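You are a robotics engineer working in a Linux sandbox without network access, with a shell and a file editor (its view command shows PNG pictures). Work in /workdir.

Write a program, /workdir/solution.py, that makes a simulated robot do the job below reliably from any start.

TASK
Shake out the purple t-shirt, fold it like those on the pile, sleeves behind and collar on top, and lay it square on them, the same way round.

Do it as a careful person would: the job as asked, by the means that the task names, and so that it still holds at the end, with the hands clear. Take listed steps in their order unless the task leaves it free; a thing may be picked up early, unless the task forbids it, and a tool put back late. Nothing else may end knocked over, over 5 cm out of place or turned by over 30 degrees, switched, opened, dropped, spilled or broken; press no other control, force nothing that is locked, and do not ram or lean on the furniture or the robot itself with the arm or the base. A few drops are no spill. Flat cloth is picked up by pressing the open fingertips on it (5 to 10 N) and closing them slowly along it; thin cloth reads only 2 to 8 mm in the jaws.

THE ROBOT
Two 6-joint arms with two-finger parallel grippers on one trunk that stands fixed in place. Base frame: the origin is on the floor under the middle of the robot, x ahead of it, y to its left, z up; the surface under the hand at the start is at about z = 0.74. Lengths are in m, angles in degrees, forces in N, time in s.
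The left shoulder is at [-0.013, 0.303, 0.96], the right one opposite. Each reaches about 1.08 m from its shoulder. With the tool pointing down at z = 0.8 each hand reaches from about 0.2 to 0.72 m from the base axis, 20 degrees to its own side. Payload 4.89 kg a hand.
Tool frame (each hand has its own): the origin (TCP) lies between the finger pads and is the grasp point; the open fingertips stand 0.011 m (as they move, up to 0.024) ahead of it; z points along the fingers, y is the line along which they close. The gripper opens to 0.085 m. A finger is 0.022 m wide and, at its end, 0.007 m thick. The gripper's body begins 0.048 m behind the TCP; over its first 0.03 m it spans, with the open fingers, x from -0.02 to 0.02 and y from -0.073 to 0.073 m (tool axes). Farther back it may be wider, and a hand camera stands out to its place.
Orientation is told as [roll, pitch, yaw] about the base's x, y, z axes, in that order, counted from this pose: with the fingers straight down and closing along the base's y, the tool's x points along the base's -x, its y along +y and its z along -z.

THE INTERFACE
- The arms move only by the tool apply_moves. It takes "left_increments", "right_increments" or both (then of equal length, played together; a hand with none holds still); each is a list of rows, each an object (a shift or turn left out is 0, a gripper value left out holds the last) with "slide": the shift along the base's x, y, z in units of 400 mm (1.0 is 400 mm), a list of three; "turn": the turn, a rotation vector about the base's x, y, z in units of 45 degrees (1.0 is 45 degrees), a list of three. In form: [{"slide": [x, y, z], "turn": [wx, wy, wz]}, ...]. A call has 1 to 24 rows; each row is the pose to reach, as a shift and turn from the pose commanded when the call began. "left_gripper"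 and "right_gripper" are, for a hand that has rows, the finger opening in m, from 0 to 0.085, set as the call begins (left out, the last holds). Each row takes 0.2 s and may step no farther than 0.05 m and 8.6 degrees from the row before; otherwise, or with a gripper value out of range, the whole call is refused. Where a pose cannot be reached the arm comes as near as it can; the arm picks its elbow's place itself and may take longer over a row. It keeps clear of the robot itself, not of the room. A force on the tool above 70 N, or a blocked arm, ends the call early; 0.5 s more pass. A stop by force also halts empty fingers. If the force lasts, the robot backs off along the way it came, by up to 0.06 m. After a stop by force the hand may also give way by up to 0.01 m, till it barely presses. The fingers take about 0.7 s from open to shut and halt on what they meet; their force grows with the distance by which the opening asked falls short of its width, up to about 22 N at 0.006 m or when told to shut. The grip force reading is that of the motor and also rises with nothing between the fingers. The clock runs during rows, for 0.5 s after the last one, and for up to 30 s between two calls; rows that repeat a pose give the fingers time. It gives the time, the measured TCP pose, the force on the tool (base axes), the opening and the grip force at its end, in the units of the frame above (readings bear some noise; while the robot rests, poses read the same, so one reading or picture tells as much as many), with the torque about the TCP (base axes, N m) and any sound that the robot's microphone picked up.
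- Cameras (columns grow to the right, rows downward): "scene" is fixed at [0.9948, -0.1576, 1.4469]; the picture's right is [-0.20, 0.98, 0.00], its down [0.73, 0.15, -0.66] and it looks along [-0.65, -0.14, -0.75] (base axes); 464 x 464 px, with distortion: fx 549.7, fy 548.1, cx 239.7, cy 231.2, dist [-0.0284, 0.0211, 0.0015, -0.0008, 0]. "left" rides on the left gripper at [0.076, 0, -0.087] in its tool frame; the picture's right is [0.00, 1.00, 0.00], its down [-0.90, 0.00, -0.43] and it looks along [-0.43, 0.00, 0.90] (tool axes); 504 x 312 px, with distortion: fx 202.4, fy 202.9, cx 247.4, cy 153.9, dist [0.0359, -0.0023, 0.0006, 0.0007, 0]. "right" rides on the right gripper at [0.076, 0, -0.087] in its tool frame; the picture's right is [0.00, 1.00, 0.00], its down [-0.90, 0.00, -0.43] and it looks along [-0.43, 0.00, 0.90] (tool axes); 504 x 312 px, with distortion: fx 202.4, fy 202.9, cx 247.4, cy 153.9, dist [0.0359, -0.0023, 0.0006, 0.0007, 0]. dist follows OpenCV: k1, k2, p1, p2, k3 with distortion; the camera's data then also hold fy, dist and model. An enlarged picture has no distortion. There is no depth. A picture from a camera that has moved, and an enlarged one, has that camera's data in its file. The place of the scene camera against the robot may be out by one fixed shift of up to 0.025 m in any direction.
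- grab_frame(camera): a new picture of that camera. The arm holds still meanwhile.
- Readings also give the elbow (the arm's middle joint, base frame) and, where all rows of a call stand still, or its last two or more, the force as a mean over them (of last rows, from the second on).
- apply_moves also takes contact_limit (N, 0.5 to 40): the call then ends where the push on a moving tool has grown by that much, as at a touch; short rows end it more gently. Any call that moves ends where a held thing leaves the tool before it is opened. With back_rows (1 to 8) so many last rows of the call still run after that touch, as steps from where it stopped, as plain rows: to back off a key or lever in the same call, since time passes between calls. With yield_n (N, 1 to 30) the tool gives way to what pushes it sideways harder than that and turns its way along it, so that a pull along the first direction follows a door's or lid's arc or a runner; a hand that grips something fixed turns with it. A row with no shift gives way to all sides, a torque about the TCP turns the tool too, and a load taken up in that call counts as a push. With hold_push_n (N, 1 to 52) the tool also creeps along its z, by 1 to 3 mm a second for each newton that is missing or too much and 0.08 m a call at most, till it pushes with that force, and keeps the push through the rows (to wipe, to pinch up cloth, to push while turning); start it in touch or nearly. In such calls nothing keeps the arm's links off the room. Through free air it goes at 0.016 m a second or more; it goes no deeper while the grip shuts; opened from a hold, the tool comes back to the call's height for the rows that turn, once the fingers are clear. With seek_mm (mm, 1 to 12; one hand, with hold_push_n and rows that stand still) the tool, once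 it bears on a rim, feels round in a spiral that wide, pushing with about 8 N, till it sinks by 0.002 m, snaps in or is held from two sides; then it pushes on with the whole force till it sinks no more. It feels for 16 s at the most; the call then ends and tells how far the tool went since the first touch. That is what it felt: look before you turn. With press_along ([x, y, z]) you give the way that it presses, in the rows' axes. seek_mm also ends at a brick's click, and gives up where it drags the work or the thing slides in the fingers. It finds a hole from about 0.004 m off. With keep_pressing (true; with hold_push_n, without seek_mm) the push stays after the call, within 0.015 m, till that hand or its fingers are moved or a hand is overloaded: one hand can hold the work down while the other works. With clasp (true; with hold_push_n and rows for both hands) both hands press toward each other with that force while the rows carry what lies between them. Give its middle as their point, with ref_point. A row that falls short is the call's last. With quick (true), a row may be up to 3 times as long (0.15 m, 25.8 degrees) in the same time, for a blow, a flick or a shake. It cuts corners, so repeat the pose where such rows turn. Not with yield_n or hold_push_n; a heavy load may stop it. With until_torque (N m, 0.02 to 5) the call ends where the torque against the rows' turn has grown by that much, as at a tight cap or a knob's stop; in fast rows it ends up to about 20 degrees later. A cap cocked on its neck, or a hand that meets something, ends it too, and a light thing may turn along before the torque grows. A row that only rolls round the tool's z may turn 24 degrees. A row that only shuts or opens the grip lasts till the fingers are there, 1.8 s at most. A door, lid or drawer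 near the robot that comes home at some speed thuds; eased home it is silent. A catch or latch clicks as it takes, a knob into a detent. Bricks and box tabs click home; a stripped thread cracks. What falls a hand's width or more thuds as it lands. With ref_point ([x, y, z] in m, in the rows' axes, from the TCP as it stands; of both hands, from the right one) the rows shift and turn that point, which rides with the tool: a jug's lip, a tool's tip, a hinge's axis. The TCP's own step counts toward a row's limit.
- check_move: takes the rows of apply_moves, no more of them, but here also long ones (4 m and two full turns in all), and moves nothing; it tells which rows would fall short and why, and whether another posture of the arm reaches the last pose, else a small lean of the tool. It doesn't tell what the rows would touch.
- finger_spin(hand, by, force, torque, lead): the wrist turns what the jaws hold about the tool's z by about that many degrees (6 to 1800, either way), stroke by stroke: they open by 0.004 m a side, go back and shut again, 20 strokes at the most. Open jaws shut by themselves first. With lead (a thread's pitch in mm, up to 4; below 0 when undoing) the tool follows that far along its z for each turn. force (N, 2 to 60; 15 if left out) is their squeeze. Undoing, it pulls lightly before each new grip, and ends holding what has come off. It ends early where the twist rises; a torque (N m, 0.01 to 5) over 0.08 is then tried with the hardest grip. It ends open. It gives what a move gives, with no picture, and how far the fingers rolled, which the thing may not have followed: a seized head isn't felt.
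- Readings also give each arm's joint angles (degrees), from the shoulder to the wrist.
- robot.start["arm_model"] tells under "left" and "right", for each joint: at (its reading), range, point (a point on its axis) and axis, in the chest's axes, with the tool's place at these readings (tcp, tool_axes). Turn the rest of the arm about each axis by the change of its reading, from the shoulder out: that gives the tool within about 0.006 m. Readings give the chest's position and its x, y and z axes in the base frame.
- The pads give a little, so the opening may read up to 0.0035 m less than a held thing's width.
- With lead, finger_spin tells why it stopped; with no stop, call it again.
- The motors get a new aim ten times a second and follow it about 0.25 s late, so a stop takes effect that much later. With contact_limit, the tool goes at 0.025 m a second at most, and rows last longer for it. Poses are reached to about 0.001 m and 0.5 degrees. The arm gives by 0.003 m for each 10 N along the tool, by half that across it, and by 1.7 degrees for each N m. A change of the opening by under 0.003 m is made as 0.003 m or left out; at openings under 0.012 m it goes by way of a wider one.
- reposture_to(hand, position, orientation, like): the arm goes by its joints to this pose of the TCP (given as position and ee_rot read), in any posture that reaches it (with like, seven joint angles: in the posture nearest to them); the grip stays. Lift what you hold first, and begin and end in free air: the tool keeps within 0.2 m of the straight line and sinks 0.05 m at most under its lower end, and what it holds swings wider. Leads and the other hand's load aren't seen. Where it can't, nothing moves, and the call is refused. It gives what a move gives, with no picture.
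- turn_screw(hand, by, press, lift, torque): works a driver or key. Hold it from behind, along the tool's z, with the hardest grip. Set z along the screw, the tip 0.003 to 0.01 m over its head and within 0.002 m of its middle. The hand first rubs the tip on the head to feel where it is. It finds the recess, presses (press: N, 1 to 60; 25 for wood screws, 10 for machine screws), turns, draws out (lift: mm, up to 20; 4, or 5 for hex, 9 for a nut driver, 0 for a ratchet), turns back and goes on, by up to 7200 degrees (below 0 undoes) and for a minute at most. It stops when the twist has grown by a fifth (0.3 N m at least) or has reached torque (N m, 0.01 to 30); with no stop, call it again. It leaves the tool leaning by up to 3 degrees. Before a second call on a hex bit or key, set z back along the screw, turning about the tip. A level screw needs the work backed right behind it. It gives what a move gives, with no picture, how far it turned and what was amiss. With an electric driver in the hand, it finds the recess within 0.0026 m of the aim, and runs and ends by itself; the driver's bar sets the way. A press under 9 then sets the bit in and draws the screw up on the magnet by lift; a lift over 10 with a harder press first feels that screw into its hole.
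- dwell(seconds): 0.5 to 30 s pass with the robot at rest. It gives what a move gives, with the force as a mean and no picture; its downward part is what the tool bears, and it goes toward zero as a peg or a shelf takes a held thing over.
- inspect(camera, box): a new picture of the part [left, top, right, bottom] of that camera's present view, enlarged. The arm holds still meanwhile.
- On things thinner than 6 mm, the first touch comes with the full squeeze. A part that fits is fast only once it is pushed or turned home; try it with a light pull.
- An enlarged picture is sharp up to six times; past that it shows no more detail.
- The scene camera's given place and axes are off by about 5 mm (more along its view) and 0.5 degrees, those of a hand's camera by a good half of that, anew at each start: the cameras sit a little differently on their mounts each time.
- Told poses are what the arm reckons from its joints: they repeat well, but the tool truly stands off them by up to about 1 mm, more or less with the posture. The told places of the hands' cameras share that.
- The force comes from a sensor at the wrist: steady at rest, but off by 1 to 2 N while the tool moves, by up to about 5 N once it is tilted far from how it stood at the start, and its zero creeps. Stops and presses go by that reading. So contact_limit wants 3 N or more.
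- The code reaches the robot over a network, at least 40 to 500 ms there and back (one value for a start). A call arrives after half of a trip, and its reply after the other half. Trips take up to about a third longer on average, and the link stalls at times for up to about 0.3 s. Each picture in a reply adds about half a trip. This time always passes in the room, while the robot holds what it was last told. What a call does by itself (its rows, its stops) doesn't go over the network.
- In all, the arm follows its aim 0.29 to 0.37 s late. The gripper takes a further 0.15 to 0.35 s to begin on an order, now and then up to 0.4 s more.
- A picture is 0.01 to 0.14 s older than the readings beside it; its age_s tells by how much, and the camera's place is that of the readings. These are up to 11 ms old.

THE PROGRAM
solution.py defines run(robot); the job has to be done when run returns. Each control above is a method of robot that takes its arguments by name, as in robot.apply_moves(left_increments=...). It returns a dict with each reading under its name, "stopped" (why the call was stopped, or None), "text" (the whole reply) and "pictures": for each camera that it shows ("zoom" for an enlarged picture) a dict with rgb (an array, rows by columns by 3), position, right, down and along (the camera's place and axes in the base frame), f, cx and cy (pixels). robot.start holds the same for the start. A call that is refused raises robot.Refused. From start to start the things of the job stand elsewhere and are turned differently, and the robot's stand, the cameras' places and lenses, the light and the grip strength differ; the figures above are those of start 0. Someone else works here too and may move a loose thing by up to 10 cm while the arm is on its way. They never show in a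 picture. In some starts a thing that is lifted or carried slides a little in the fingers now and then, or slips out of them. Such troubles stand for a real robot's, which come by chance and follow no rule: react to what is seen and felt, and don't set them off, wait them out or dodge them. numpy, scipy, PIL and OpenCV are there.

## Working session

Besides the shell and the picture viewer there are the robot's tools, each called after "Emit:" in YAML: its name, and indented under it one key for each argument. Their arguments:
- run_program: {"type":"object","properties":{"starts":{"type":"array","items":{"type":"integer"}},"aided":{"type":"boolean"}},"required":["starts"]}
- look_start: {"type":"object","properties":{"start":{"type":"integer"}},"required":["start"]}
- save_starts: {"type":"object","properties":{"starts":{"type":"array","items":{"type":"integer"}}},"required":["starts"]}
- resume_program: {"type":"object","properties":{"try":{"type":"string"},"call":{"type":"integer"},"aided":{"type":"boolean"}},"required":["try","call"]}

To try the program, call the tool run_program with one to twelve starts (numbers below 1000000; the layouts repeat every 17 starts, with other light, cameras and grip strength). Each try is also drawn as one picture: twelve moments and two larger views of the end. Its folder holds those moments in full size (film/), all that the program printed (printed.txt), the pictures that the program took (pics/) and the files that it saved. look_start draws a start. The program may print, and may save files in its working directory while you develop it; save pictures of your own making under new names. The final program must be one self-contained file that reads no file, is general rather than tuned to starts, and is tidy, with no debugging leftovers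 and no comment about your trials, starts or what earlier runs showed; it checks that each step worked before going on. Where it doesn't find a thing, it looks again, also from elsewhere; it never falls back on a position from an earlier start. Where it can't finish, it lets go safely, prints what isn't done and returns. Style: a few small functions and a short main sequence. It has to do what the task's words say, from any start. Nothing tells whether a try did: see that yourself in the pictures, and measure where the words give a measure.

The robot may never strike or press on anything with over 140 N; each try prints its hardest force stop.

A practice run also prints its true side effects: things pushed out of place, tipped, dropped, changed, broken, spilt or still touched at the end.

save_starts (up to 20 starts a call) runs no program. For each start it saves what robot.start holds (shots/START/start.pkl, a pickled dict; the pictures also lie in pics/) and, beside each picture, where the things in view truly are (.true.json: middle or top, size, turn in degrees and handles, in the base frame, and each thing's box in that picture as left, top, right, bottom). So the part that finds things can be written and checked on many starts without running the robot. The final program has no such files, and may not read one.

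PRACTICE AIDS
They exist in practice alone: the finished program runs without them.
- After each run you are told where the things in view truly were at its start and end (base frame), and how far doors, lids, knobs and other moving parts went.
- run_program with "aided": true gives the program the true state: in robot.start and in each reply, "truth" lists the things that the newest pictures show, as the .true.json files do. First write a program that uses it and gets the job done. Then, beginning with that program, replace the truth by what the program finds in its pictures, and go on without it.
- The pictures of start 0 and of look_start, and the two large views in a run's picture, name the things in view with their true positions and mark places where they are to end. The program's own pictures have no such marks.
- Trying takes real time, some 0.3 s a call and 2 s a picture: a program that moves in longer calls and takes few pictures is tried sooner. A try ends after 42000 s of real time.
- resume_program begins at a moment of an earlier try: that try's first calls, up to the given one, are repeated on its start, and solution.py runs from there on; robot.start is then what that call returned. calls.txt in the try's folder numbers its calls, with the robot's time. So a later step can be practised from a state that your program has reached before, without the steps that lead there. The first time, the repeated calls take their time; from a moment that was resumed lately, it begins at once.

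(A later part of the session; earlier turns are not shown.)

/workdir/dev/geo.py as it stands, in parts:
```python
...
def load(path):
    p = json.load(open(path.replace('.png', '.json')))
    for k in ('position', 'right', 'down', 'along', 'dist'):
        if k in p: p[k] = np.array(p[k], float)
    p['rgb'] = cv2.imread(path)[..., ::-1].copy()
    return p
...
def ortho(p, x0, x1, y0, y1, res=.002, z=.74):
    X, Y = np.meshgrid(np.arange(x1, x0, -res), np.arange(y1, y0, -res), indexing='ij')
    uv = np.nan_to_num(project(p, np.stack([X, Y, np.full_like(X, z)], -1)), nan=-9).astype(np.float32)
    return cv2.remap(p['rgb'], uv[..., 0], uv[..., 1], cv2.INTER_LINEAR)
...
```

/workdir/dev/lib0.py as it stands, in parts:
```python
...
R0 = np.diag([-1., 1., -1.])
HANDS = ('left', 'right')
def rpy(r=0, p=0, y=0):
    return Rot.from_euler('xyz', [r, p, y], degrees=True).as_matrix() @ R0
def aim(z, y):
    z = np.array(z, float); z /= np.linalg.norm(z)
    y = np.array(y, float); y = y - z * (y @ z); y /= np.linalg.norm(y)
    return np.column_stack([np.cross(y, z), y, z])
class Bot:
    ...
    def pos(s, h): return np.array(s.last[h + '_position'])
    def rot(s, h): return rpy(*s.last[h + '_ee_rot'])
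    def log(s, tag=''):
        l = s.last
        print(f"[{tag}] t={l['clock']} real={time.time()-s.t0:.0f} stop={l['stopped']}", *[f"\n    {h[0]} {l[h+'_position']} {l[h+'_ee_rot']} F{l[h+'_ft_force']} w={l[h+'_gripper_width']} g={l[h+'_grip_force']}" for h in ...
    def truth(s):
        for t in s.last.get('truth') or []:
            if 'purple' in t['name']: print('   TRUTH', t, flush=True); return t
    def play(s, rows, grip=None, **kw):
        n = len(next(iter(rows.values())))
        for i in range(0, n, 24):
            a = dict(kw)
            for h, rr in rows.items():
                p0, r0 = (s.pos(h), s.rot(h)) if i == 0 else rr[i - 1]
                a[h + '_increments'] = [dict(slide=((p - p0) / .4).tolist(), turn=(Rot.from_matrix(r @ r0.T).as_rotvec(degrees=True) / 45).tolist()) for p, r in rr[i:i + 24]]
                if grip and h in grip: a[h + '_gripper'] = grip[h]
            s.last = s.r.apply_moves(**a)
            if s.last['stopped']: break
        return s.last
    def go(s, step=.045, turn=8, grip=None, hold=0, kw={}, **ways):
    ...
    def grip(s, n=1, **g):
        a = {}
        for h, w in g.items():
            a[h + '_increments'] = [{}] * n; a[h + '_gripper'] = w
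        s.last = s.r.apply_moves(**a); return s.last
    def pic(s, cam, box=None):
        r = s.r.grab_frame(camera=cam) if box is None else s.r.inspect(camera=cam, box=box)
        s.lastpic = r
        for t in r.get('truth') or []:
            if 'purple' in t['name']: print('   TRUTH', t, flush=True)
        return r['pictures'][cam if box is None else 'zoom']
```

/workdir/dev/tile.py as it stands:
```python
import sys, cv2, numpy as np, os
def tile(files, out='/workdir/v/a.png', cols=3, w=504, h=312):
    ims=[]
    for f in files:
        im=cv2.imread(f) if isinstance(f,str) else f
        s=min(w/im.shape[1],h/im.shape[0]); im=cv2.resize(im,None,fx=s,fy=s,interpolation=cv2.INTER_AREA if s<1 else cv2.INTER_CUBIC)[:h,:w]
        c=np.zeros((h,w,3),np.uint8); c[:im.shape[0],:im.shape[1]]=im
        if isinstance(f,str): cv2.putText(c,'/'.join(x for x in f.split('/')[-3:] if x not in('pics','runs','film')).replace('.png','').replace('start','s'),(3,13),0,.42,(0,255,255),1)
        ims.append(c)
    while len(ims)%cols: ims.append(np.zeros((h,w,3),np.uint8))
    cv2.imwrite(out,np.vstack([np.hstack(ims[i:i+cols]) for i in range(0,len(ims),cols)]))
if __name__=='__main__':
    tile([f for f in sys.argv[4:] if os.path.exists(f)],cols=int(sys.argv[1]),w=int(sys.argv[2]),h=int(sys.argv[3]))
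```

View /workdir/v/a.png

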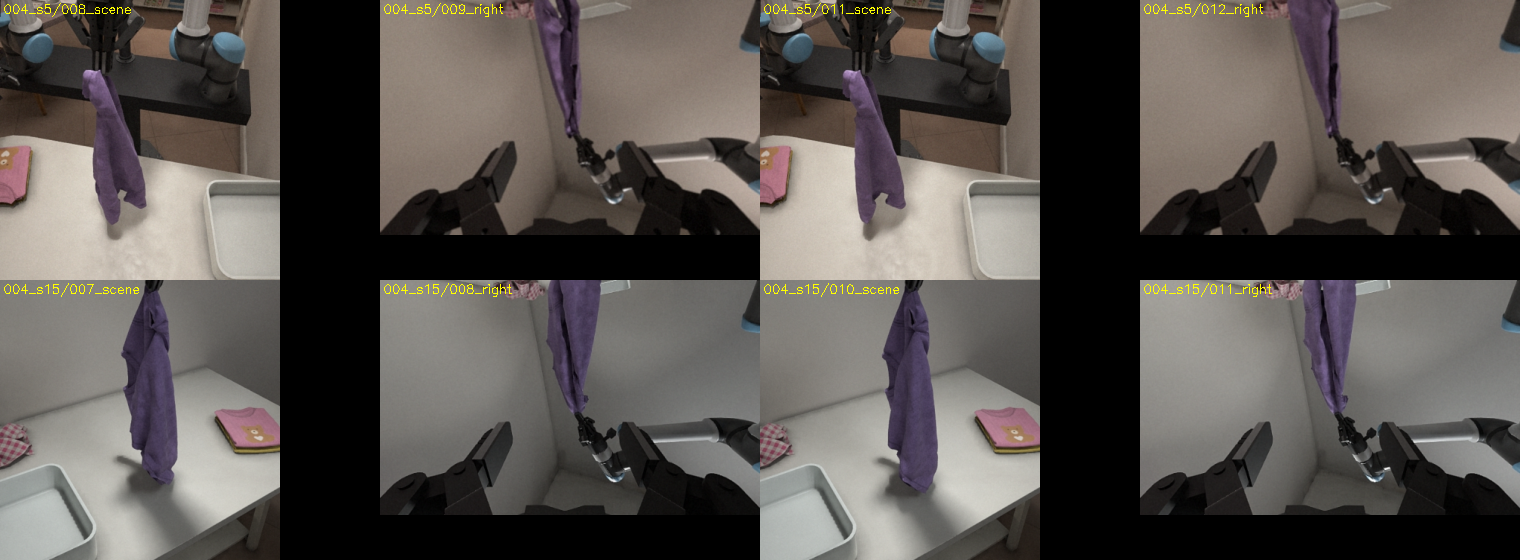

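```bash
cd /workdir/dev && python3 - <<'E'
s=open('lib0.py').read()
a=s.index("    def log(s"); b=s.index("    def play(s")
s=s[:a]+'''    def log(s, tag=''):
        l = s.last
        print(f"[{tag}] t={l['clock']} r={time.time()-s.t0:.0f} {(l['stopped'] or '')[:60]}", *[f"| {h[0]} {np.round(l[h+'_position'],3).tolist()} Fz{l[h+'_ft_force'][2]} w{l[h+'_gripper_width']}" for h in HANDS], flush=True)
    def truth(s, r=None):
        for t in (r or s.last).get('truth') or []:
            if 'purple' in t['name']: s.t = t; return t
    def tell(s):
        print('   T', s.t['own_corners'], s.t['neck'], s.t['top_z'], s.t['lies_open'], flush=True)
'''+s[b:]
s=s.replace("""        for t in r.get('truth') or []:
            if 'purple' in t['name']: print('   TRUTH', t, flush=True)
""","        s.truth(r)\n")
s+='''
UP = np.array([0, 0, 1.])
def press_pinch(b, hands, force=6):
    rows = lambda n: {h + '_increments': [{}] * n for h in hands}
    b.last = b.r.apply_moves(hold_push_n=force, **rows(3)); b.log('pressed')
    b.last = b.r.apply_moves(hold_push_n=force, **rows(3), **{h + '_gripper': 0 for h in hands}); b.log('pinched')
'''
open('lib0.py','w').write(s)
E
cat > e3.py <<'E'
def look(b):
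    b.go(left=([.60, .15, 1.12], rpy(0, 22, 0)), right=([.55, -.28, 1.0], rpy(0, 22, 0))); b.log('look')
    b.pic('left'); b.tell()
def run(robot):
    b = Bot(robot)
    b.go(left=[([.80, .33, 1.10], None), ([.70, .33, .93], None), ([.56, .33, .80], None), ([.48, .33, .775], None)],
         right=[([.80, -.15, 1.10], None), ([.70, -.15, .93], None), ([.56, -.15, .80], None), ([.48, -.15, .775], None)]); b.log('laid')
    b.grip(left=.04, right=.04); b.log('open')
    b.go(left=(b.pos('left') + .15 * UP, None), right=(b.pos('right') + .15 * UP, None))
    look(b); b.pic('right', [130, 0, 380, 250])
    H = sorted([np.array(p) for p in b.t['own_corners'][:2]], key=lambda p: -p[1])
    H = [np.array([p[0], p[1], .74]) for p in H]
    Rl, Rr = aim([0, -.35, -1], [1, 0, 0]), aim([0, .35, -1], [-1, 0, 0])
    b.go(left=[(H[0] + .15 * UP, Rl), (H[0] + .029 * UP, Rl)], right=[(H[1] + .15 * UP, Rr), (H[1] + .029 * UP, Rr)]); b.log('down')
    b.pic('left'); b.pic('right')
    press_pinch(b, HANDS)
    b.pic('left'); b.pic('right')
    w = np.linalg.norm(H[0] - H[1]); print('w', w)
    y0, y1 = .14 + w / 2, .14 - w / 2
    b.go(left=([.55, y0, 1.19], None), right=([.55, y1, 1.19], None)); b.log('up'); b.pic('scene'); b.tell()
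    P = [(.42, 1.15), (.52, .98), (.66, .84), (.80, .79), (.86, .775)]
    b.go(left=[([x, y0, z], None) for x, z in P], right=[([x, y1, z], None) for x, z in P]); b.log('laid')
    b.grip(left=.04, right=.04); b.log('open')
    b.go(left=(b.pos('left') + .15 * UP, None), right=(b.pos('right') + .15 * UP, None))
    look(b)
    b.pic('left', [140, 0, 370, 230])
E
cat lib0.py e3.py > ../solution.py
```

```text
(no output)
```

Emit:
resume_program:
  try: "004_start1"
  call: 8
  aided: true

```text
start 1: the program ran to its end; ended at 57 s after 21 calls; force stops 0; side effects: none; picture: runs/005_start1/film.png
truly, at the start (base frame, m): purple t-shirt middle [0.669, 0.165, 0.772], its own corners (two of the hem, then the upper outer ends) [[0.59, 0.159, 0.741], [0.662, 0.168, 0.741], [0.718, 0.066, 0.741], [0.614, 0.241, 0.741]], the middle of its top edge [0.753, 0.141, 0.745], 20% lying open; folded pink t-shirt middle [0.685, -0.235, 0.771], turned -121.0 degrees; washing tub middle [0.624, 0.552, 0.782], turned -97.0 degrees; folded yellow t-shirt middle [0.682, -0.236, 0.75], turned -122.0 degrees
truly, at the end (base frame, m): purple t-shirt middle [0.646, 0.141, 0.744], its own corners (two of the hem, then the upper outer ends) [[0.867, 0.294, 0.742], [0.865, -0.015, 0.748], [0.531, -0.089, 0.753], [0.548, 0.358, 0.755]], the middle of its top edge [0.451, 0.141, 0.742], 95% lying open; folded pink t-shirt middle [0.685, -0.235, 0.771], turned -121.0 degrees; folded yellow t-shirt middle [0.682, -0.236, 0.75], turned -122.0 degrees
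[laid] t=24.2 r=119  | l [0.481, 0.331, 0.775] Fz0.8 w0.0037 | r [0.48, -0.151, 0.775] Fz1.1 w0.0037
[open] t=26.6 r=159  | l [0.48, 0.331, 0.776] Fz0.6 w0.0396 | r [0.48, -0.151, 0.775] Fz1.3 w0.0396
[look] t=31.7 r=189  | l [0.599, 0.15, 1.12] Fz0.0 w0.0396 | r [0.551, -0.28, 1.0] Fz-0.2 w0.0396
   T [[0.75, 0.223, 0.746], [0.733, -0.088, 0.742], [0.473, -0.148, 0.751], [0.476, 0.303, 0.75]] [0.559, 0.083, 0.746] 0.768 0.68
[down] t=36.4 r=210  | l [0.751, 0.223, 0.768] Fz0.6 w0.0396 | r [0.733, -0.088, 0.769] Fz0.9 w0.0396
[pressed] t=38.5 r=242  | l [0.751, 0.222, 0.766] Fz7.3 w0.04 | r [0.733, -0.087, 0.766] Fz3.2 w0.04
[pinched] t=40.5 r=277  | l [0.751, 0.222, 0.768] Fz6.9 w0.0019 | r [0.733, -0.087, 0.767] Fz5.6 w0.0015
w 0.31146428366668305
[up] t=44.1 r=361  | l [0.55, 0.296, 1.187] Fz-0.3 w0.0019 | r [0.55, -0.016, 1.187] Fz0.1 w0.0015
   T [[0.55, 0.293, 1.159], [0.55, -0.013, 1.164], [0.535, -0.037, 0.824], [0.553, 0.325, 0.842]] [0.531, 0.134, 0.756] 1.177 0.18
[laid] t=49.3 r=468  | l [0.86, 0.295, 0.776] Fz0.2 w0.0019 | r [0.86, -0.016, 0.776] Fz0.1 w0.0015
[open] t=51.0 r=489  | l [0.859, 0.295, 0.775] Fz0.2 w0.04 | r [0.859, -0.016, 0.776] Fz0.6 w0.0396
[look] t=56.0 r=506  | l [0.6, 0.15, 1.121] Fz0.3 w0.04 | r [0.55, -0.28, 1.001] Fz1.1 w0.0396
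   T [[0.867, 0.294, 0.742], [0.865, -0.015, 0.748], [0.531, -0.089, 0.753], [0.548, 0.358, 0.755]] [0.451, 0.141, 0.742] 0.766 0.95
```

```bash
cd /workdir; rm v/a.png; ls runs/005_start1/pics/*.png | xargs -n1 basename | tr '\n' ' '; python3 dev/tile.py 3 504 320 $(ls runs/005_start1/pics/*.png | tail -9)
```

```text
019_left.png 020_zoom.png 022_left.png 023_right.png 027_left.png 028_right.png 031_scene.png 037_left.png 039_zoom.png 
```

View /workdir/v/a.png

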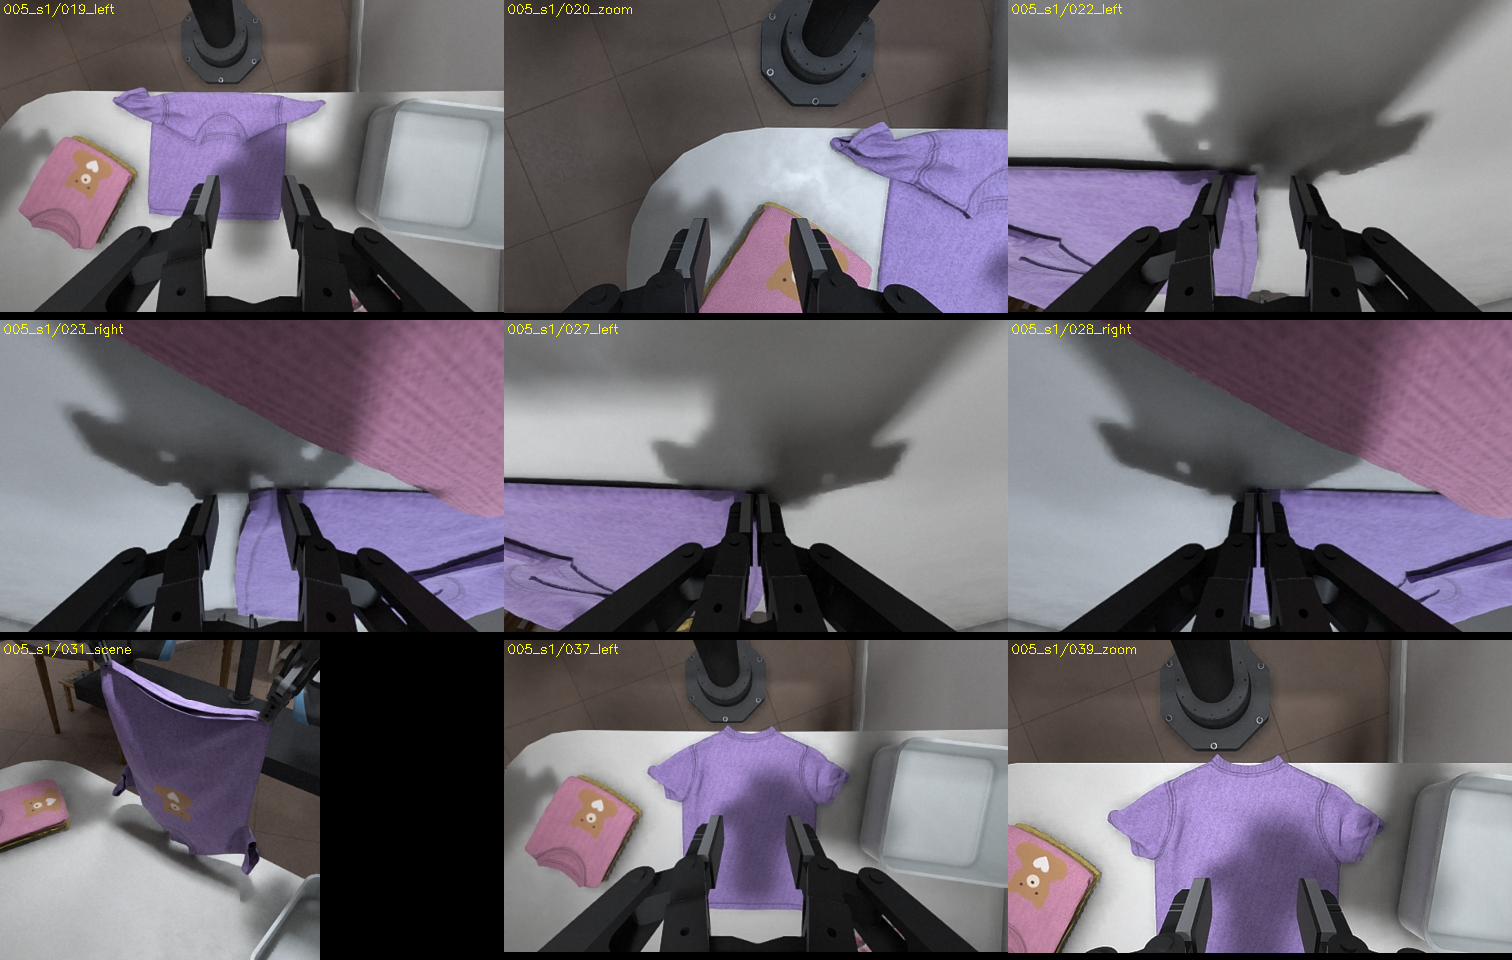

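```bash
cd /workdir/dev; python3 - <<'E'
from geo import *
p=load('../runs/005_start1/pics/037_left.png'); q=load('../runs/005_start1/pics/039_zoom.png')
res=.001
a=ortho(p,.38,.92,-.16,.44,res,.743); b=ortho(q,.38,.92,-.16,.44,res,.743)
a=np.where(b.sum(2,keepdims=True)>0,b,a)
c=ortho(p,.38,.92,-.44,-.04,res,.782)
im=np.hstack([a,c])[...,::-1].copy()
im=cv2.resize(im,None,fx=1.4,fy=1.4,interpolation=cv2.INTER_CUBIC)
for i in range(0,1000,50):
    for j in range(0,540,50): cv2.circle(im,(int(i*1.4),int(j*1.4)),1,(0,255,255),-1)
cv2.imwrite('../v/a.png',im)
E
python3 -c "
import cv2
a=cv2.imread('/workdir/runs/005_start1/pics/031_scene.png'); cv2.imwrite('/workdir/v/b.png',cv2.resize(a[:360,120:430],None,fx=2,fy=2,interpolation=cv2.INTER_CUBIC))"
```

```text
(no output)
```

View /workdir/v/a.png

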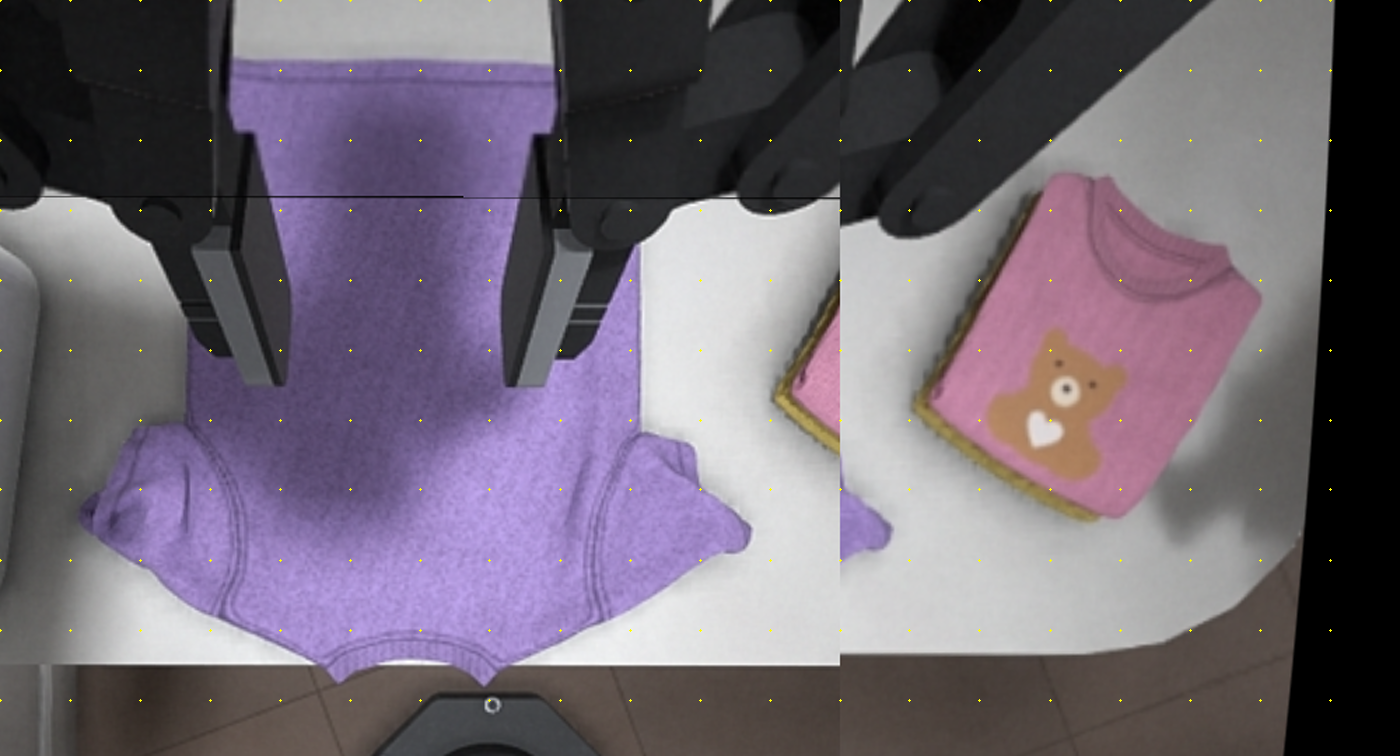

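View /workdir/v/b.png

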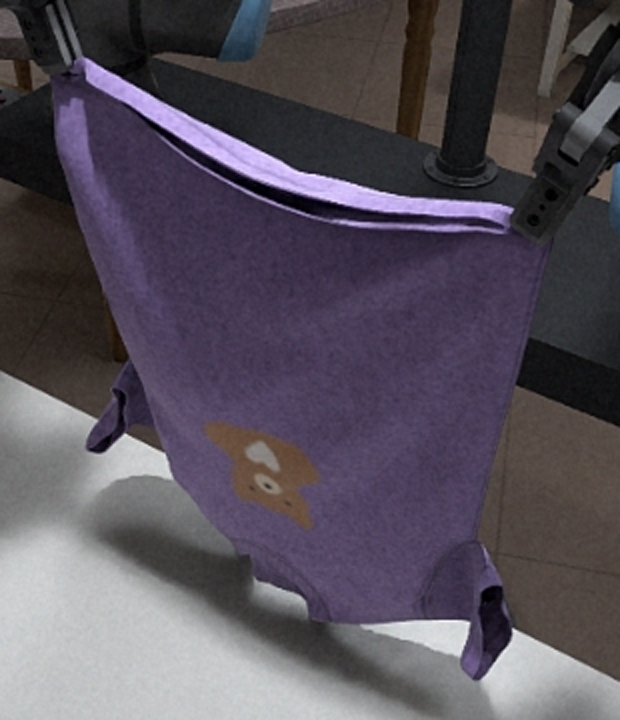

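```bash
cd /workdir/dev && cat > lib1.py <<'E'
TABLE = .74
SIDE = dict(left=1, right=-1)
OTHER = dict(left='right', right='left')
def base(h): return np.array([.06, .42 * SIDE[h], .96])
def unit(v): return v / np.linalg.norm(v, axis=-1, keepdims=True)
def at(p, z): return np.array([p[0], p[1], TABLE + z])
def ang(d): return np.degrees(np.arctan2(d[1], d[0]))
def wrap(a, m=360): return (a + m / 2) % m - m / 2
def stretch(h, tcp, zt):
    s = SIDE[h]; W = tcp - .242 * zt - base(h)
    r = np.hypot(W[..., 0], W[..., 1]); phi = np.arctan2(W[..., 1], W[..., 0]) + s * np.arcsin(np.clip(.134 / r, -1, 1))
    n = s * np.stack([np.sin(phi), -np.cos(phi), 0 * phi], -1)
    return np.linalg.norm(W - .134 * n - .1 * unit(np.cross(n, zt) * s), axis=-1)
def yaw_for(h, p, closing):
    radial = ang(at(p, 0) - base(h))
    return radial + wrap(ang(closing) - 90 - radial, 180)
def orient(h, p, yaw, level=False, pitch0=0, roll0=0):
    cand = [(r, q) for r in ([0] if level else range(-60, 61, 5)) for q in range(-35 if p[2] < .87 else -70, 46, 5)]
    cand = np.array(cand, float)
    Rs = Rot.from_euler('xyz', np.column_stack([cand, np.full(len(cand), yaw)]), degrees=True).as_matrix() @ R0
    st = stretch(h, p, Rs[:, :, 2])
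    i = np.argmin(np.hypot(cand[:, 0] - roll0, cand[:, 1] - pitch0) + 1e4 * np.maximum(st - .80, 0))
    if st[i] > .81: print('   out of reach', h, p, st[i])
    return Rs[i]
def tipz(R):
    return .0255 * abs(R[2, 2]) + .011 * abs(R[2, 0])
def pinch(b, opening=.04, z=0, force=6, **g):
    ways = {}
    for h, (p, yaw, pitch0) in g.items():
        R = orient(h, at(p, .03), yaw, True, pitch0)
        q = at(p, z + .003) - .022 * R[:, 2] + (.003 + .011 * abs(R[2, 0])) * UP
        ways[h] = [(at(b.pos(h), max(b.pos(h)[2] - TABLE, .10)), None), (q + .08 * UP, R), (q, R)]
    b.go(grip={h: opening for h in g}, **ways); b.log('down')
    press_pinch(b, list(g), force)
def carry(b, opening=.03, step=.035, after=None, **paths):
    ways = {}
    for h, pts in paths.items():
        _, pitch, yaw = b.last[h + '_ee_rot']; ways[h] = []
        for q in pts:
            y = yaw + (q[3] if len(q) > 3 else 0); p = np.array(q[:3])
            R = orient(h, p + .022 * UP, y, False, pitch + (q[5] if len(q) > 5 else 0), q[4] if len(q) > 4 else 0)
            ways[h].append((p - .022 * R[:, 2], R))
    b.go(step=step, **ways); b.log('carried')
    if opening:
        b.grip(**{h: opening for h in paths})
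        b.go(**{h: [(b.pos(h) + (0 if after is None else after) + .02 * UP, None), (b.pos(h) + (0 if after is None else after) + .10 * UP, None)] for h in paths})
def arc(a, c, top, z1, n=6, z0=.004):
    return [at(a + (c - a) * t, z0 + (z1 - z0) * t + top * (1 - abs(2 * t - 1) ** 1.5)) for t in np.linspace(0, 1, n + 1)[1:]]
def park(b, *hands):
    b.go(**{h: (base(h) + [.40, -.02 * SIDE[h], .10], rpy()) for h in hands})
def look(b, c, h='left'):
    R = rpy(0, 5, 0)
    b.go(**{h: ([c[0] - .08, c[1], 1.17], R), OTHER[h]: (base(OTHER[h]) + [.40, -.02 * SIDE[OTHER[h]], .10], rpy())}, grip={h: .085})
    b.pic(h); b.tell()
E
cat > e4.py <<'E'
def prefix(b):
    t = b.truth(); S0, S1 = map(np.array, t['own_corners'][2:]); S1 = S1 + [0, .008, 0]
    pinch(b, left=(S1, -90, -20), right=(S0, 90, -20))
    P = [(.60, .42, .20), (.78, .38, .238), (.70, .19, .238), (.58, .06, .238), (.50, .015, .238)]
    carry(b, step=.045, left=[[x, .11 + w, TABLE + z] for x, z, w in P], right=[[x, .11 - w, TABLE + z] for x, z, w in P])
    b.pic('scene'); b.tell()
    H = sorted([np.array(p) for p in b.t['own_corners'][:2]], key=lambda p: -p[1])
    pinch(b, left=(H[0], -90, -15), right=(H[1], 90, -15))
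    w = .153
    P = [(.60, .30), (.44, .40), (.52, .24), (.66, .10), (.80, .04), (.895, .012)]
    carry(b, step=.045, left=[[x, .15 + w, TABLE + z] for x, z in P], right=[[x, .15 - w, TABLE + z] for x, z in P])
    look(b, [.66, .15])
def run(robot):
    b = Bot(robot)
    V = VARIANTS[str(round(float(robot.start['pictures']['scene']['f']) + float(robot.start['pictures']['scene']['position'][0]), 3))]
    print('VARIANT', V)
    prefix(b)
    H = np.array(b.t['own_corners'][:2])[:, :2]; N = np.array(b.t['neck'][:2])
    o = H.mean(0); v = unit(N - o); e = np.array([-v[1], v[0]]); o = N - .428 * v
    P = lambda x, y: o + x * e + y * v
    c = P(0, .22); F = .088
    def corner(k, s):
        b.pic('scene')
        q = np.array(b.t['own_corners'][k:k + 2]); i = np.argmax(s * ((q[:, :2] - o) @ e)); return q[i]
    def sleeve(s):
        q = corner(2, s)[:2]; x, y = (q - o) @ e, (q - o) @ v
        return q, P(s * (2 * F + .008) - x, y - .01), abs(x) - F
    def hem(s):
        q = corner(0, s); print('   hem', q)
        return q[:2], P(s * V['hemx'], .012), .07
    def fold(s, h, what):
        a, d, r = what(s)
        pinch(b, **{h: (a, yaw_for(h, a, e), 0)})
        carry(b, after=np.append(-s * e * .015, 0), **{h: arc(a, d, r * V['top'], .016)})
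    for s in (-1, 1):
        if V['side'] == 'two':
            (a, d, r), (a2, d2, r2) = sleeve(s), hem(s)
            pinch(b, right=(a, yaw_for('right', a, e), -20), left=(a2, yaw_for('left', a2, e), 0))
            carry(b, after=np.append(-s * e * .015, 0), right=arc(a, d, r * V['top'], .016), left=arc(a2, d2, r2 * V['top'], .016))
        else:
            for what in ((sleeve, hem) if V['side'] == 'sh' else (hem, sleeve)):
                fold(s, 'left', what); b.pic('scene')
        look(b, c)
    N = np.array(b.t['neck'][:2])
    if V['half'] == 'collar':
        a, d = N - .012 * v, P(0, .025)
    else:
        a, d = P(0, .012), P(0, .40)
    h = 'right' if V['half'] == 'collar' else 'left'
    if h == 'right': park(b, 'left')
    pinch(b, opening=.05, z=.004, **{h: (a, yaw_for(h, a, v), 0)})
    pts = arc(a, d, V['top2'], .025, 8)
    carry(b, opening=0, **{h: pts[:4]}); b.pic('scene')
    carry(b, after=np.append(unit(d - a) * .015, 0), **{h: pts[4:]})
    look(b, c)
    b.pic('left', [150, 30, 350, 200])
E
python3 - <<'E'
print(open('e4.py').read().count('\n'))
E
```

```text
56
```

Emit:
save_starts:
  starts: [18,35,52,69,86,103,120,137,154,171,188,205]

```text
shots/18: start.pkl, pics/000_scene.true.json, pics/000_right.true.json, pics/000_left.true.json
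shots/35: start.pkl, pics/000_scene.true.json, pics/000_right.true.json, pics/000_left.true.json
shots/52: start.pkl, pics/000_scene.true.json, pics/000_right.true.json, pics/000_left.true.json
shots/69: start.pkl, pics/000_scene.true.json, pics/000_right.true.json, pics/000_left.true.json
shots/86: start.pkl, pics/000_scene.true.json, pics/000_right.true.json, pics/000_left.true.json
shots/103: start.pkl, pics/000_scene.true.json, pics/000_right.true.json, pics/000_left.true.json
shots/120: start.pkl, pics/000_scene.true.json, pics/000_right.true.json, pics/000_left.true.json
shots/137: start.pkl, pics/000_scene.true.json, pics/000_right.true.json, pics/000_left.true.json
shots/154: start.pkl, pics/000_scene.true.json, pics/000_right.true.json, pics/000_left.true.json
shots/171: start.pkl, pics/000_scene.true.json, pics/000_right.true.json, pics/000_left.true.json
shots/188: start.pkl, pics/000_scene.true.json, pics/000_right.true.json, pics/000_left.true.json
shots/205: start.pkl, pics/000_scene.true.json, pics/000_right.true.json, pics/000_left.true.json
```

```bash
cd /workdir; python3 - <<'E'
import json,pickle
for s in [1,18, 35, 52, 69, 86, 103, 120, 137, 154, 171, 188, 205]:
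    th={}
    for c in ['scene','left','right']:
        for t in json.load(open(f'shots/{s}/pics/000_{c}.true.json'))['things']: th[t['name']]=t
    d=pickle.load(open(f'shots/{s}/start.pkl','rb'))
    print(s,d['left_position'],d['pictures']['scene']['position'],d['pictures']['scene']['f'],d['pictures']['left']['f'],[(t['centre'][:2],t.get('yaw')) for n,t in th.items() if 'yellow' not in n])
E
```

```text
1 [0.627, 0.3837, 1.064] [0.9714 0.4126 1.4514] 527.9 202.4 [([0.669, 0.165], None), ([0.685, -0.235], -121.0), ([0.624, 0.552], -97.0)]
18 [0.6587, 0.3973, 1.0224] [0.969  0.1959 1.5081] 443.4 202.4 [([0.669, 0.165], None), ([0.685, -0.235], -121.0), ([0.624, 0.552], -97.0), ([1.001, 0.504], None)]
35 [0.5215, 0.3925, 1.0337] [ 0.9403 -0.3602  1.2944] 609.4 202.4 [([0.669, 0.165], None), ([0.624, 0.552], -97.0), ([0.685, -0.235], -121.0)]
52 [0.6627, 0.4135, 1.0683] [0.9953 0.1599 1.4887] 471.5 202.4 [([0.669, 0.165], None), ([0.685, -0.235], -121.0), ([0.624, 0.552], -97.0)]
69 [0.6111, 0.4094, 1.0353] [ 0.9839 -0.4018  1.7699] 609.4 202.4 [([0.669, 0.165], None), ([0.624, 0.552], -97.0), ([0.685, -0.235], -121.0)]
86 [0.5086, 0.377, 1.0286] [0.9638 0.4156 1.4296] 528.3 202.4 [([0.669, 0.165], None), ([0.624, 0.552], -97.0), ([0.685, -0.235], -121.0)]
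103 [0.6593, 0.4062, 1.0775] [0.959  0.5849 1.3532] 609.4 202.4 [([0.669, 0.165], None), ([0.685, -0.235], -121.0), ([0.624, 0.552], -97.0)]
120 [0.483, 0.4093, 1.0191] [1.0087 0.1082 1.4423] 513.1 202.4 [([0.669, 0.165], None), ([0.624, 0.552], -97.0), ([0.685, -0.235], -121.0)]
137 [0.6096, 0.4756, 1.0607] [ 0.8999 -0.1332  1.4561] 571.6 202.4 [([0.669, 0.165], None), ([0.624, 0.553], -97.0), ([0.685, -0.235], -121.0)]
154 [0.5687, 0.4254, 1.0987] [0.9989 0.6114 1.2802] 609.4 202.4 [([0.669, 0.165], None), ([0.624, 0.552], -97.0), ([0.685, -0.235], -121.0)]
171 [0.4849, 0.4036, 1.0056] [ 0.909  -0.1967  1.4342] 609.4 202.4 [([0.669, 0.165], None), ([0.685, -0.235], -121.0), ([0.624, 0.552], -97.0)]
188 [0.6096, 0.5096, 1.111] [1.0081 0.1098 1.561 ] 399.9 202.4 [([0.669, 0.165], None), ([0.685, -0.235], -121.0), ([0.624, 0.552], -97.0)]
205 [0.5937, 0.4518, 1.1069] [0.9505 0.4066 1.5136] 506.7 202.4 [([0.669, 0.165], None), ([0.685, -0.235], -121.0), ([0.624, 0.552], -97.0)]
```

```bash
cd /workdir/dev && python3 - <<'E'
import pickle
s=open('e4.py').read()
a=s.index("        if V['side'] == 'two':"); b=s.index("        look(b, c)\n    N =")
s=s[:a]+"""        for what in ((sleeve, hem) if V['side'] == 'sh' else (hem, sleeve)):
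            fold(s, 'left', what); b.pic('scene')
"""+s[b:]
s=s.replace("""        carry(b, after=np.append(-s * e * .015, 0), **{h: arc(a, d, r * V['top'], .016)})""",
"""        pts = arc(a, d, r * V['top'], .016 + V['roll'] * .0004)
        sg = np.sign(b.rot(h)[:2, 1] @ (d - a))
        pts = [[*q, 0, -sg * V['roll'] * (i + 1) / len(pts)] for i, q in enumerate(pts)]
        carry(b, after=np.append(-s * e * .015, 0), **{h: pts})""")
s=s.replace("""        return q[:2], P(s * V['hemx'], .012), .07""","""        if V['hemy'] > .02: return P(s * .155, V['hemy']), P(s * V['hemx'], V['hemy']), .07
        return q[:2], P(s * V['hemx'], .012), .07""")
K='side top hemx hemy roll half top2'.split()
VV={1:('sh',.9,.015,0,0,'collar',.15),18:('sh',.9,.015,0,0,'hem',.15),35:('sh',.9,.015,0,35,'collar',.10),52:('sh',.9,0,0,35,'hem',.10),
69:('hs',.9,.015,0,0,'collar',.10),86:('hs',.9,0,0,35,'hem',.15),103:('sh',.7,0,0,0,'hem',.19),120:('sh',.7,.015,0,0,'collar',.19),
137:('hs',.9,.015,.08,0,'collar',.13),154:('hs',.9,.005,.08,35,'hem',.13),171:('hs',.7,.015,.12,35,'collar',.17),188:('sh',1.0,-.005,0,20,'hem',.13)}
D={}
for k,v in VV.items():
    p=pickle.load(open(f'../shots/{k}/start.pkl','rb'))['pictures']['scene']
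    D[str(round(float(p['f'])+float(p['position'][0]),3))]=dict(zip(K,v),start=k)
assert len(D)==12
open('e4.py','w').write(s+'VARIANTS = '+repr(D)+'\n')
E
cat > mock0.py <<'E'
import sys, pickle, json, numpy as np, importlib.util
from scipy.spatial.transform import Rotation as Rot
R0=np.diag([-1.,1,-1])
class Robot:
    class Refused(Exception): pass
    def __init__(s,k,truths):
        s.start=pickle.load(open(f'/workdir/shots/{k}/start.pkl','rb')); s.start['truth']=json.load(open(f'/workdir/shots/{k}/pics/000_left.true.json'))['things']
        s.st={k:v for k,v in s.start.items() if k not in('pictures','truth')}; s.truths=truths; s.n=0
    def apply_moves(s,**a):
        n=0
        for h in('left','right'):
            rows=a.get(h+'_increments')
            if rows is None: continue
            assert 1<=len(rows)<=24; n=len(rows); pp=np.zeros(3); pr=Rot.identity()
            for r in rows:
                p=np.array(r.get('slide',[0,0,0]))*.4; q=Rot.from_rotvec(np.array(r.get('turn',[0,0,0]))*45,degrees=True); k=3 if a.get('quick') else 1
                assert np.linalg.norm(p-pp)<=.05*k and np.degrees((q*pr.inv()).magnitude())<=8.6*k,(p,pp)
                pp,pr=p,q
            s.st[h+'_position']=(s.st[h+'_position']+pp).tolist()
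            s.st[h+'_ee_rot']=(pr*Rot.from_euler('xyz',s.st[h+'_ee_rot'],degrees=True)).as_euler('xyz',degrees=True).tolist()
            if h+'_gripper' in a: s.st[h+'_gripper_width']=max(a[h+'_gripper'],.002)
        s.st['clock']=round(s.st['clock']+n*.2+.9,1)
        return dict(s.st)
    def grab_frame(s,camera,**k):
        s.n+=1; return dict(pictures={camera:s.start['pictures'][camera],'zoom':None},truth=[dict(name='purple',top_z=0,lies_open=0,**s.truths[min(s.n,len(s.truths))-1])])
    inspect=grab_frame
if __name__=='__main__':
    sp=importlib.util.spec_from_file_location('m','/workdir/solution.py'); m=importlib.util.module_from_spec(sp); sp.loader.exec_module(m)
    T=[dict(own_corners=[[0.77,0.26,0.746],[0.76,-0.05,0.742],[0.473,-0.148,0.751],[0.476,0.303,0.75]],neck=[0,0,0]),dict(own_corners=[[0.897,0.304,0.742],[0.895,-0.005,0.748],[0.561,-0.079,0.753],[0.578,0.368,0.755]],neck=[0.481,0.151,0.742])]
    m.run(Robot(int(sys.argv[1]),T))
E
cat lib0.py lib1.py e4.py > ../solution.py; python3 mock0.py 35 | grep -v -e pressed -e pinched -e '  T' | cut -c1-130; for k in 154 18 137; do python3 mock0.py $k | grep -c reach; done
```

```text
VARIANT {'side': 'sh', 'top': 0.9, 'hemx': 0.015, 'hemy': 0, 'roll': 35, 'half': 'collar', 'top2': 0.1, 'start': 35}
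[down] t=3.9 r=0  | l [0.614, 0.257, 0.77] Fz0.0 w0.04 | r [0.718, 0.058, 0.77] Fz0.0 w0.04
[carried] t=14.3 r=0  | l [0.5, 0.356, 0.776] Fz0.0 w0.002 | r [0.5, -0.136, 0.776] Fz0.0 w0.002
[down] t=19.8 r=0  | l [0.77, 0.266, 0.77] Fz0.0 w0.04 | r [0.76, -0.056, 0.77] Fz0.0 w0.04
[carried] t=30.4 r=0  | l [0.895, 0.309, 0.773] Fz0.0 w0.002 | r [0.895, -0.009, 0.773] Fz0.0 w0.002
[down] t=40.0 r=0  | l [0.578, 0.368, 0.768] Fz0.0 w0.04 | r [0.46, -0.4, 1.06] Fz0.0 w0.03
[carried] t=46.5 r=0  | l [0.587, 0.105, 0.788] Fz0.0 w0.002 | r [0.46, -0.4, 1.06] Fz0.0 w0.03
   hem [0.897 0.304 0.742]
[down] t=52.4 r=0  | l [0.897, 0.304, 0.768] Fz0.0 w0.04 | r [0.46, -0.4, 1.06] Fz0.0 w0.03
[carried] t=58.3 r=0  | l [0.895, 0.154, 0.789] Fz0.0 w0.002 | r [0.46, -0.4, 1.06] Fz0.0 w0.03
[down] t=66.9 r=0  | l [0.561, -0.079, 0.768] Fz0.0 w0.04 | r [0.46, -0.4, 1.06] Fz0.0 w0.03
[carried] t=73.6 r=0  | l [0.572, 0.209, 0.788] Fz0.0 w0.002 | r [0.46, -0.4, 1.06] Fz0.0 w0.03
   hem [ 0.895 -0.005  0.748]
[down] t=79.5 r=0  | l [0.891, -0.005, 0.77] Fz0.0 w0.04 | r [0.46, -0.4, 1.06] Fz0.0 w0.03
[carried] t=85.4 r=0  | l [0.894, 0.147, 0.788] Fz0.0 w0.002 | r [0.46, -0.4, 1.06] Fz0.0 w0.03
[down] t=97.3 r=0  | l [0.46, 0.4, 1.06] Fz0.0 w0.085 | r [0.493, 0.151, 0.772] Fz0.0 w0.05
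[carried] t=102.8 r=0  | l [0.46, 0.4, 1.06] Fz0.0 w0.085 | r [0.688, 0.15, 0.876] Fz0.0 w0.002
[carried] t=105.3 r=0  | l [0.46, 0.4, 1.06] Fz0.0 w0.085 | r [0.876, 0.144, 0.785] Fz0.0 w0.002
0
0
0
```

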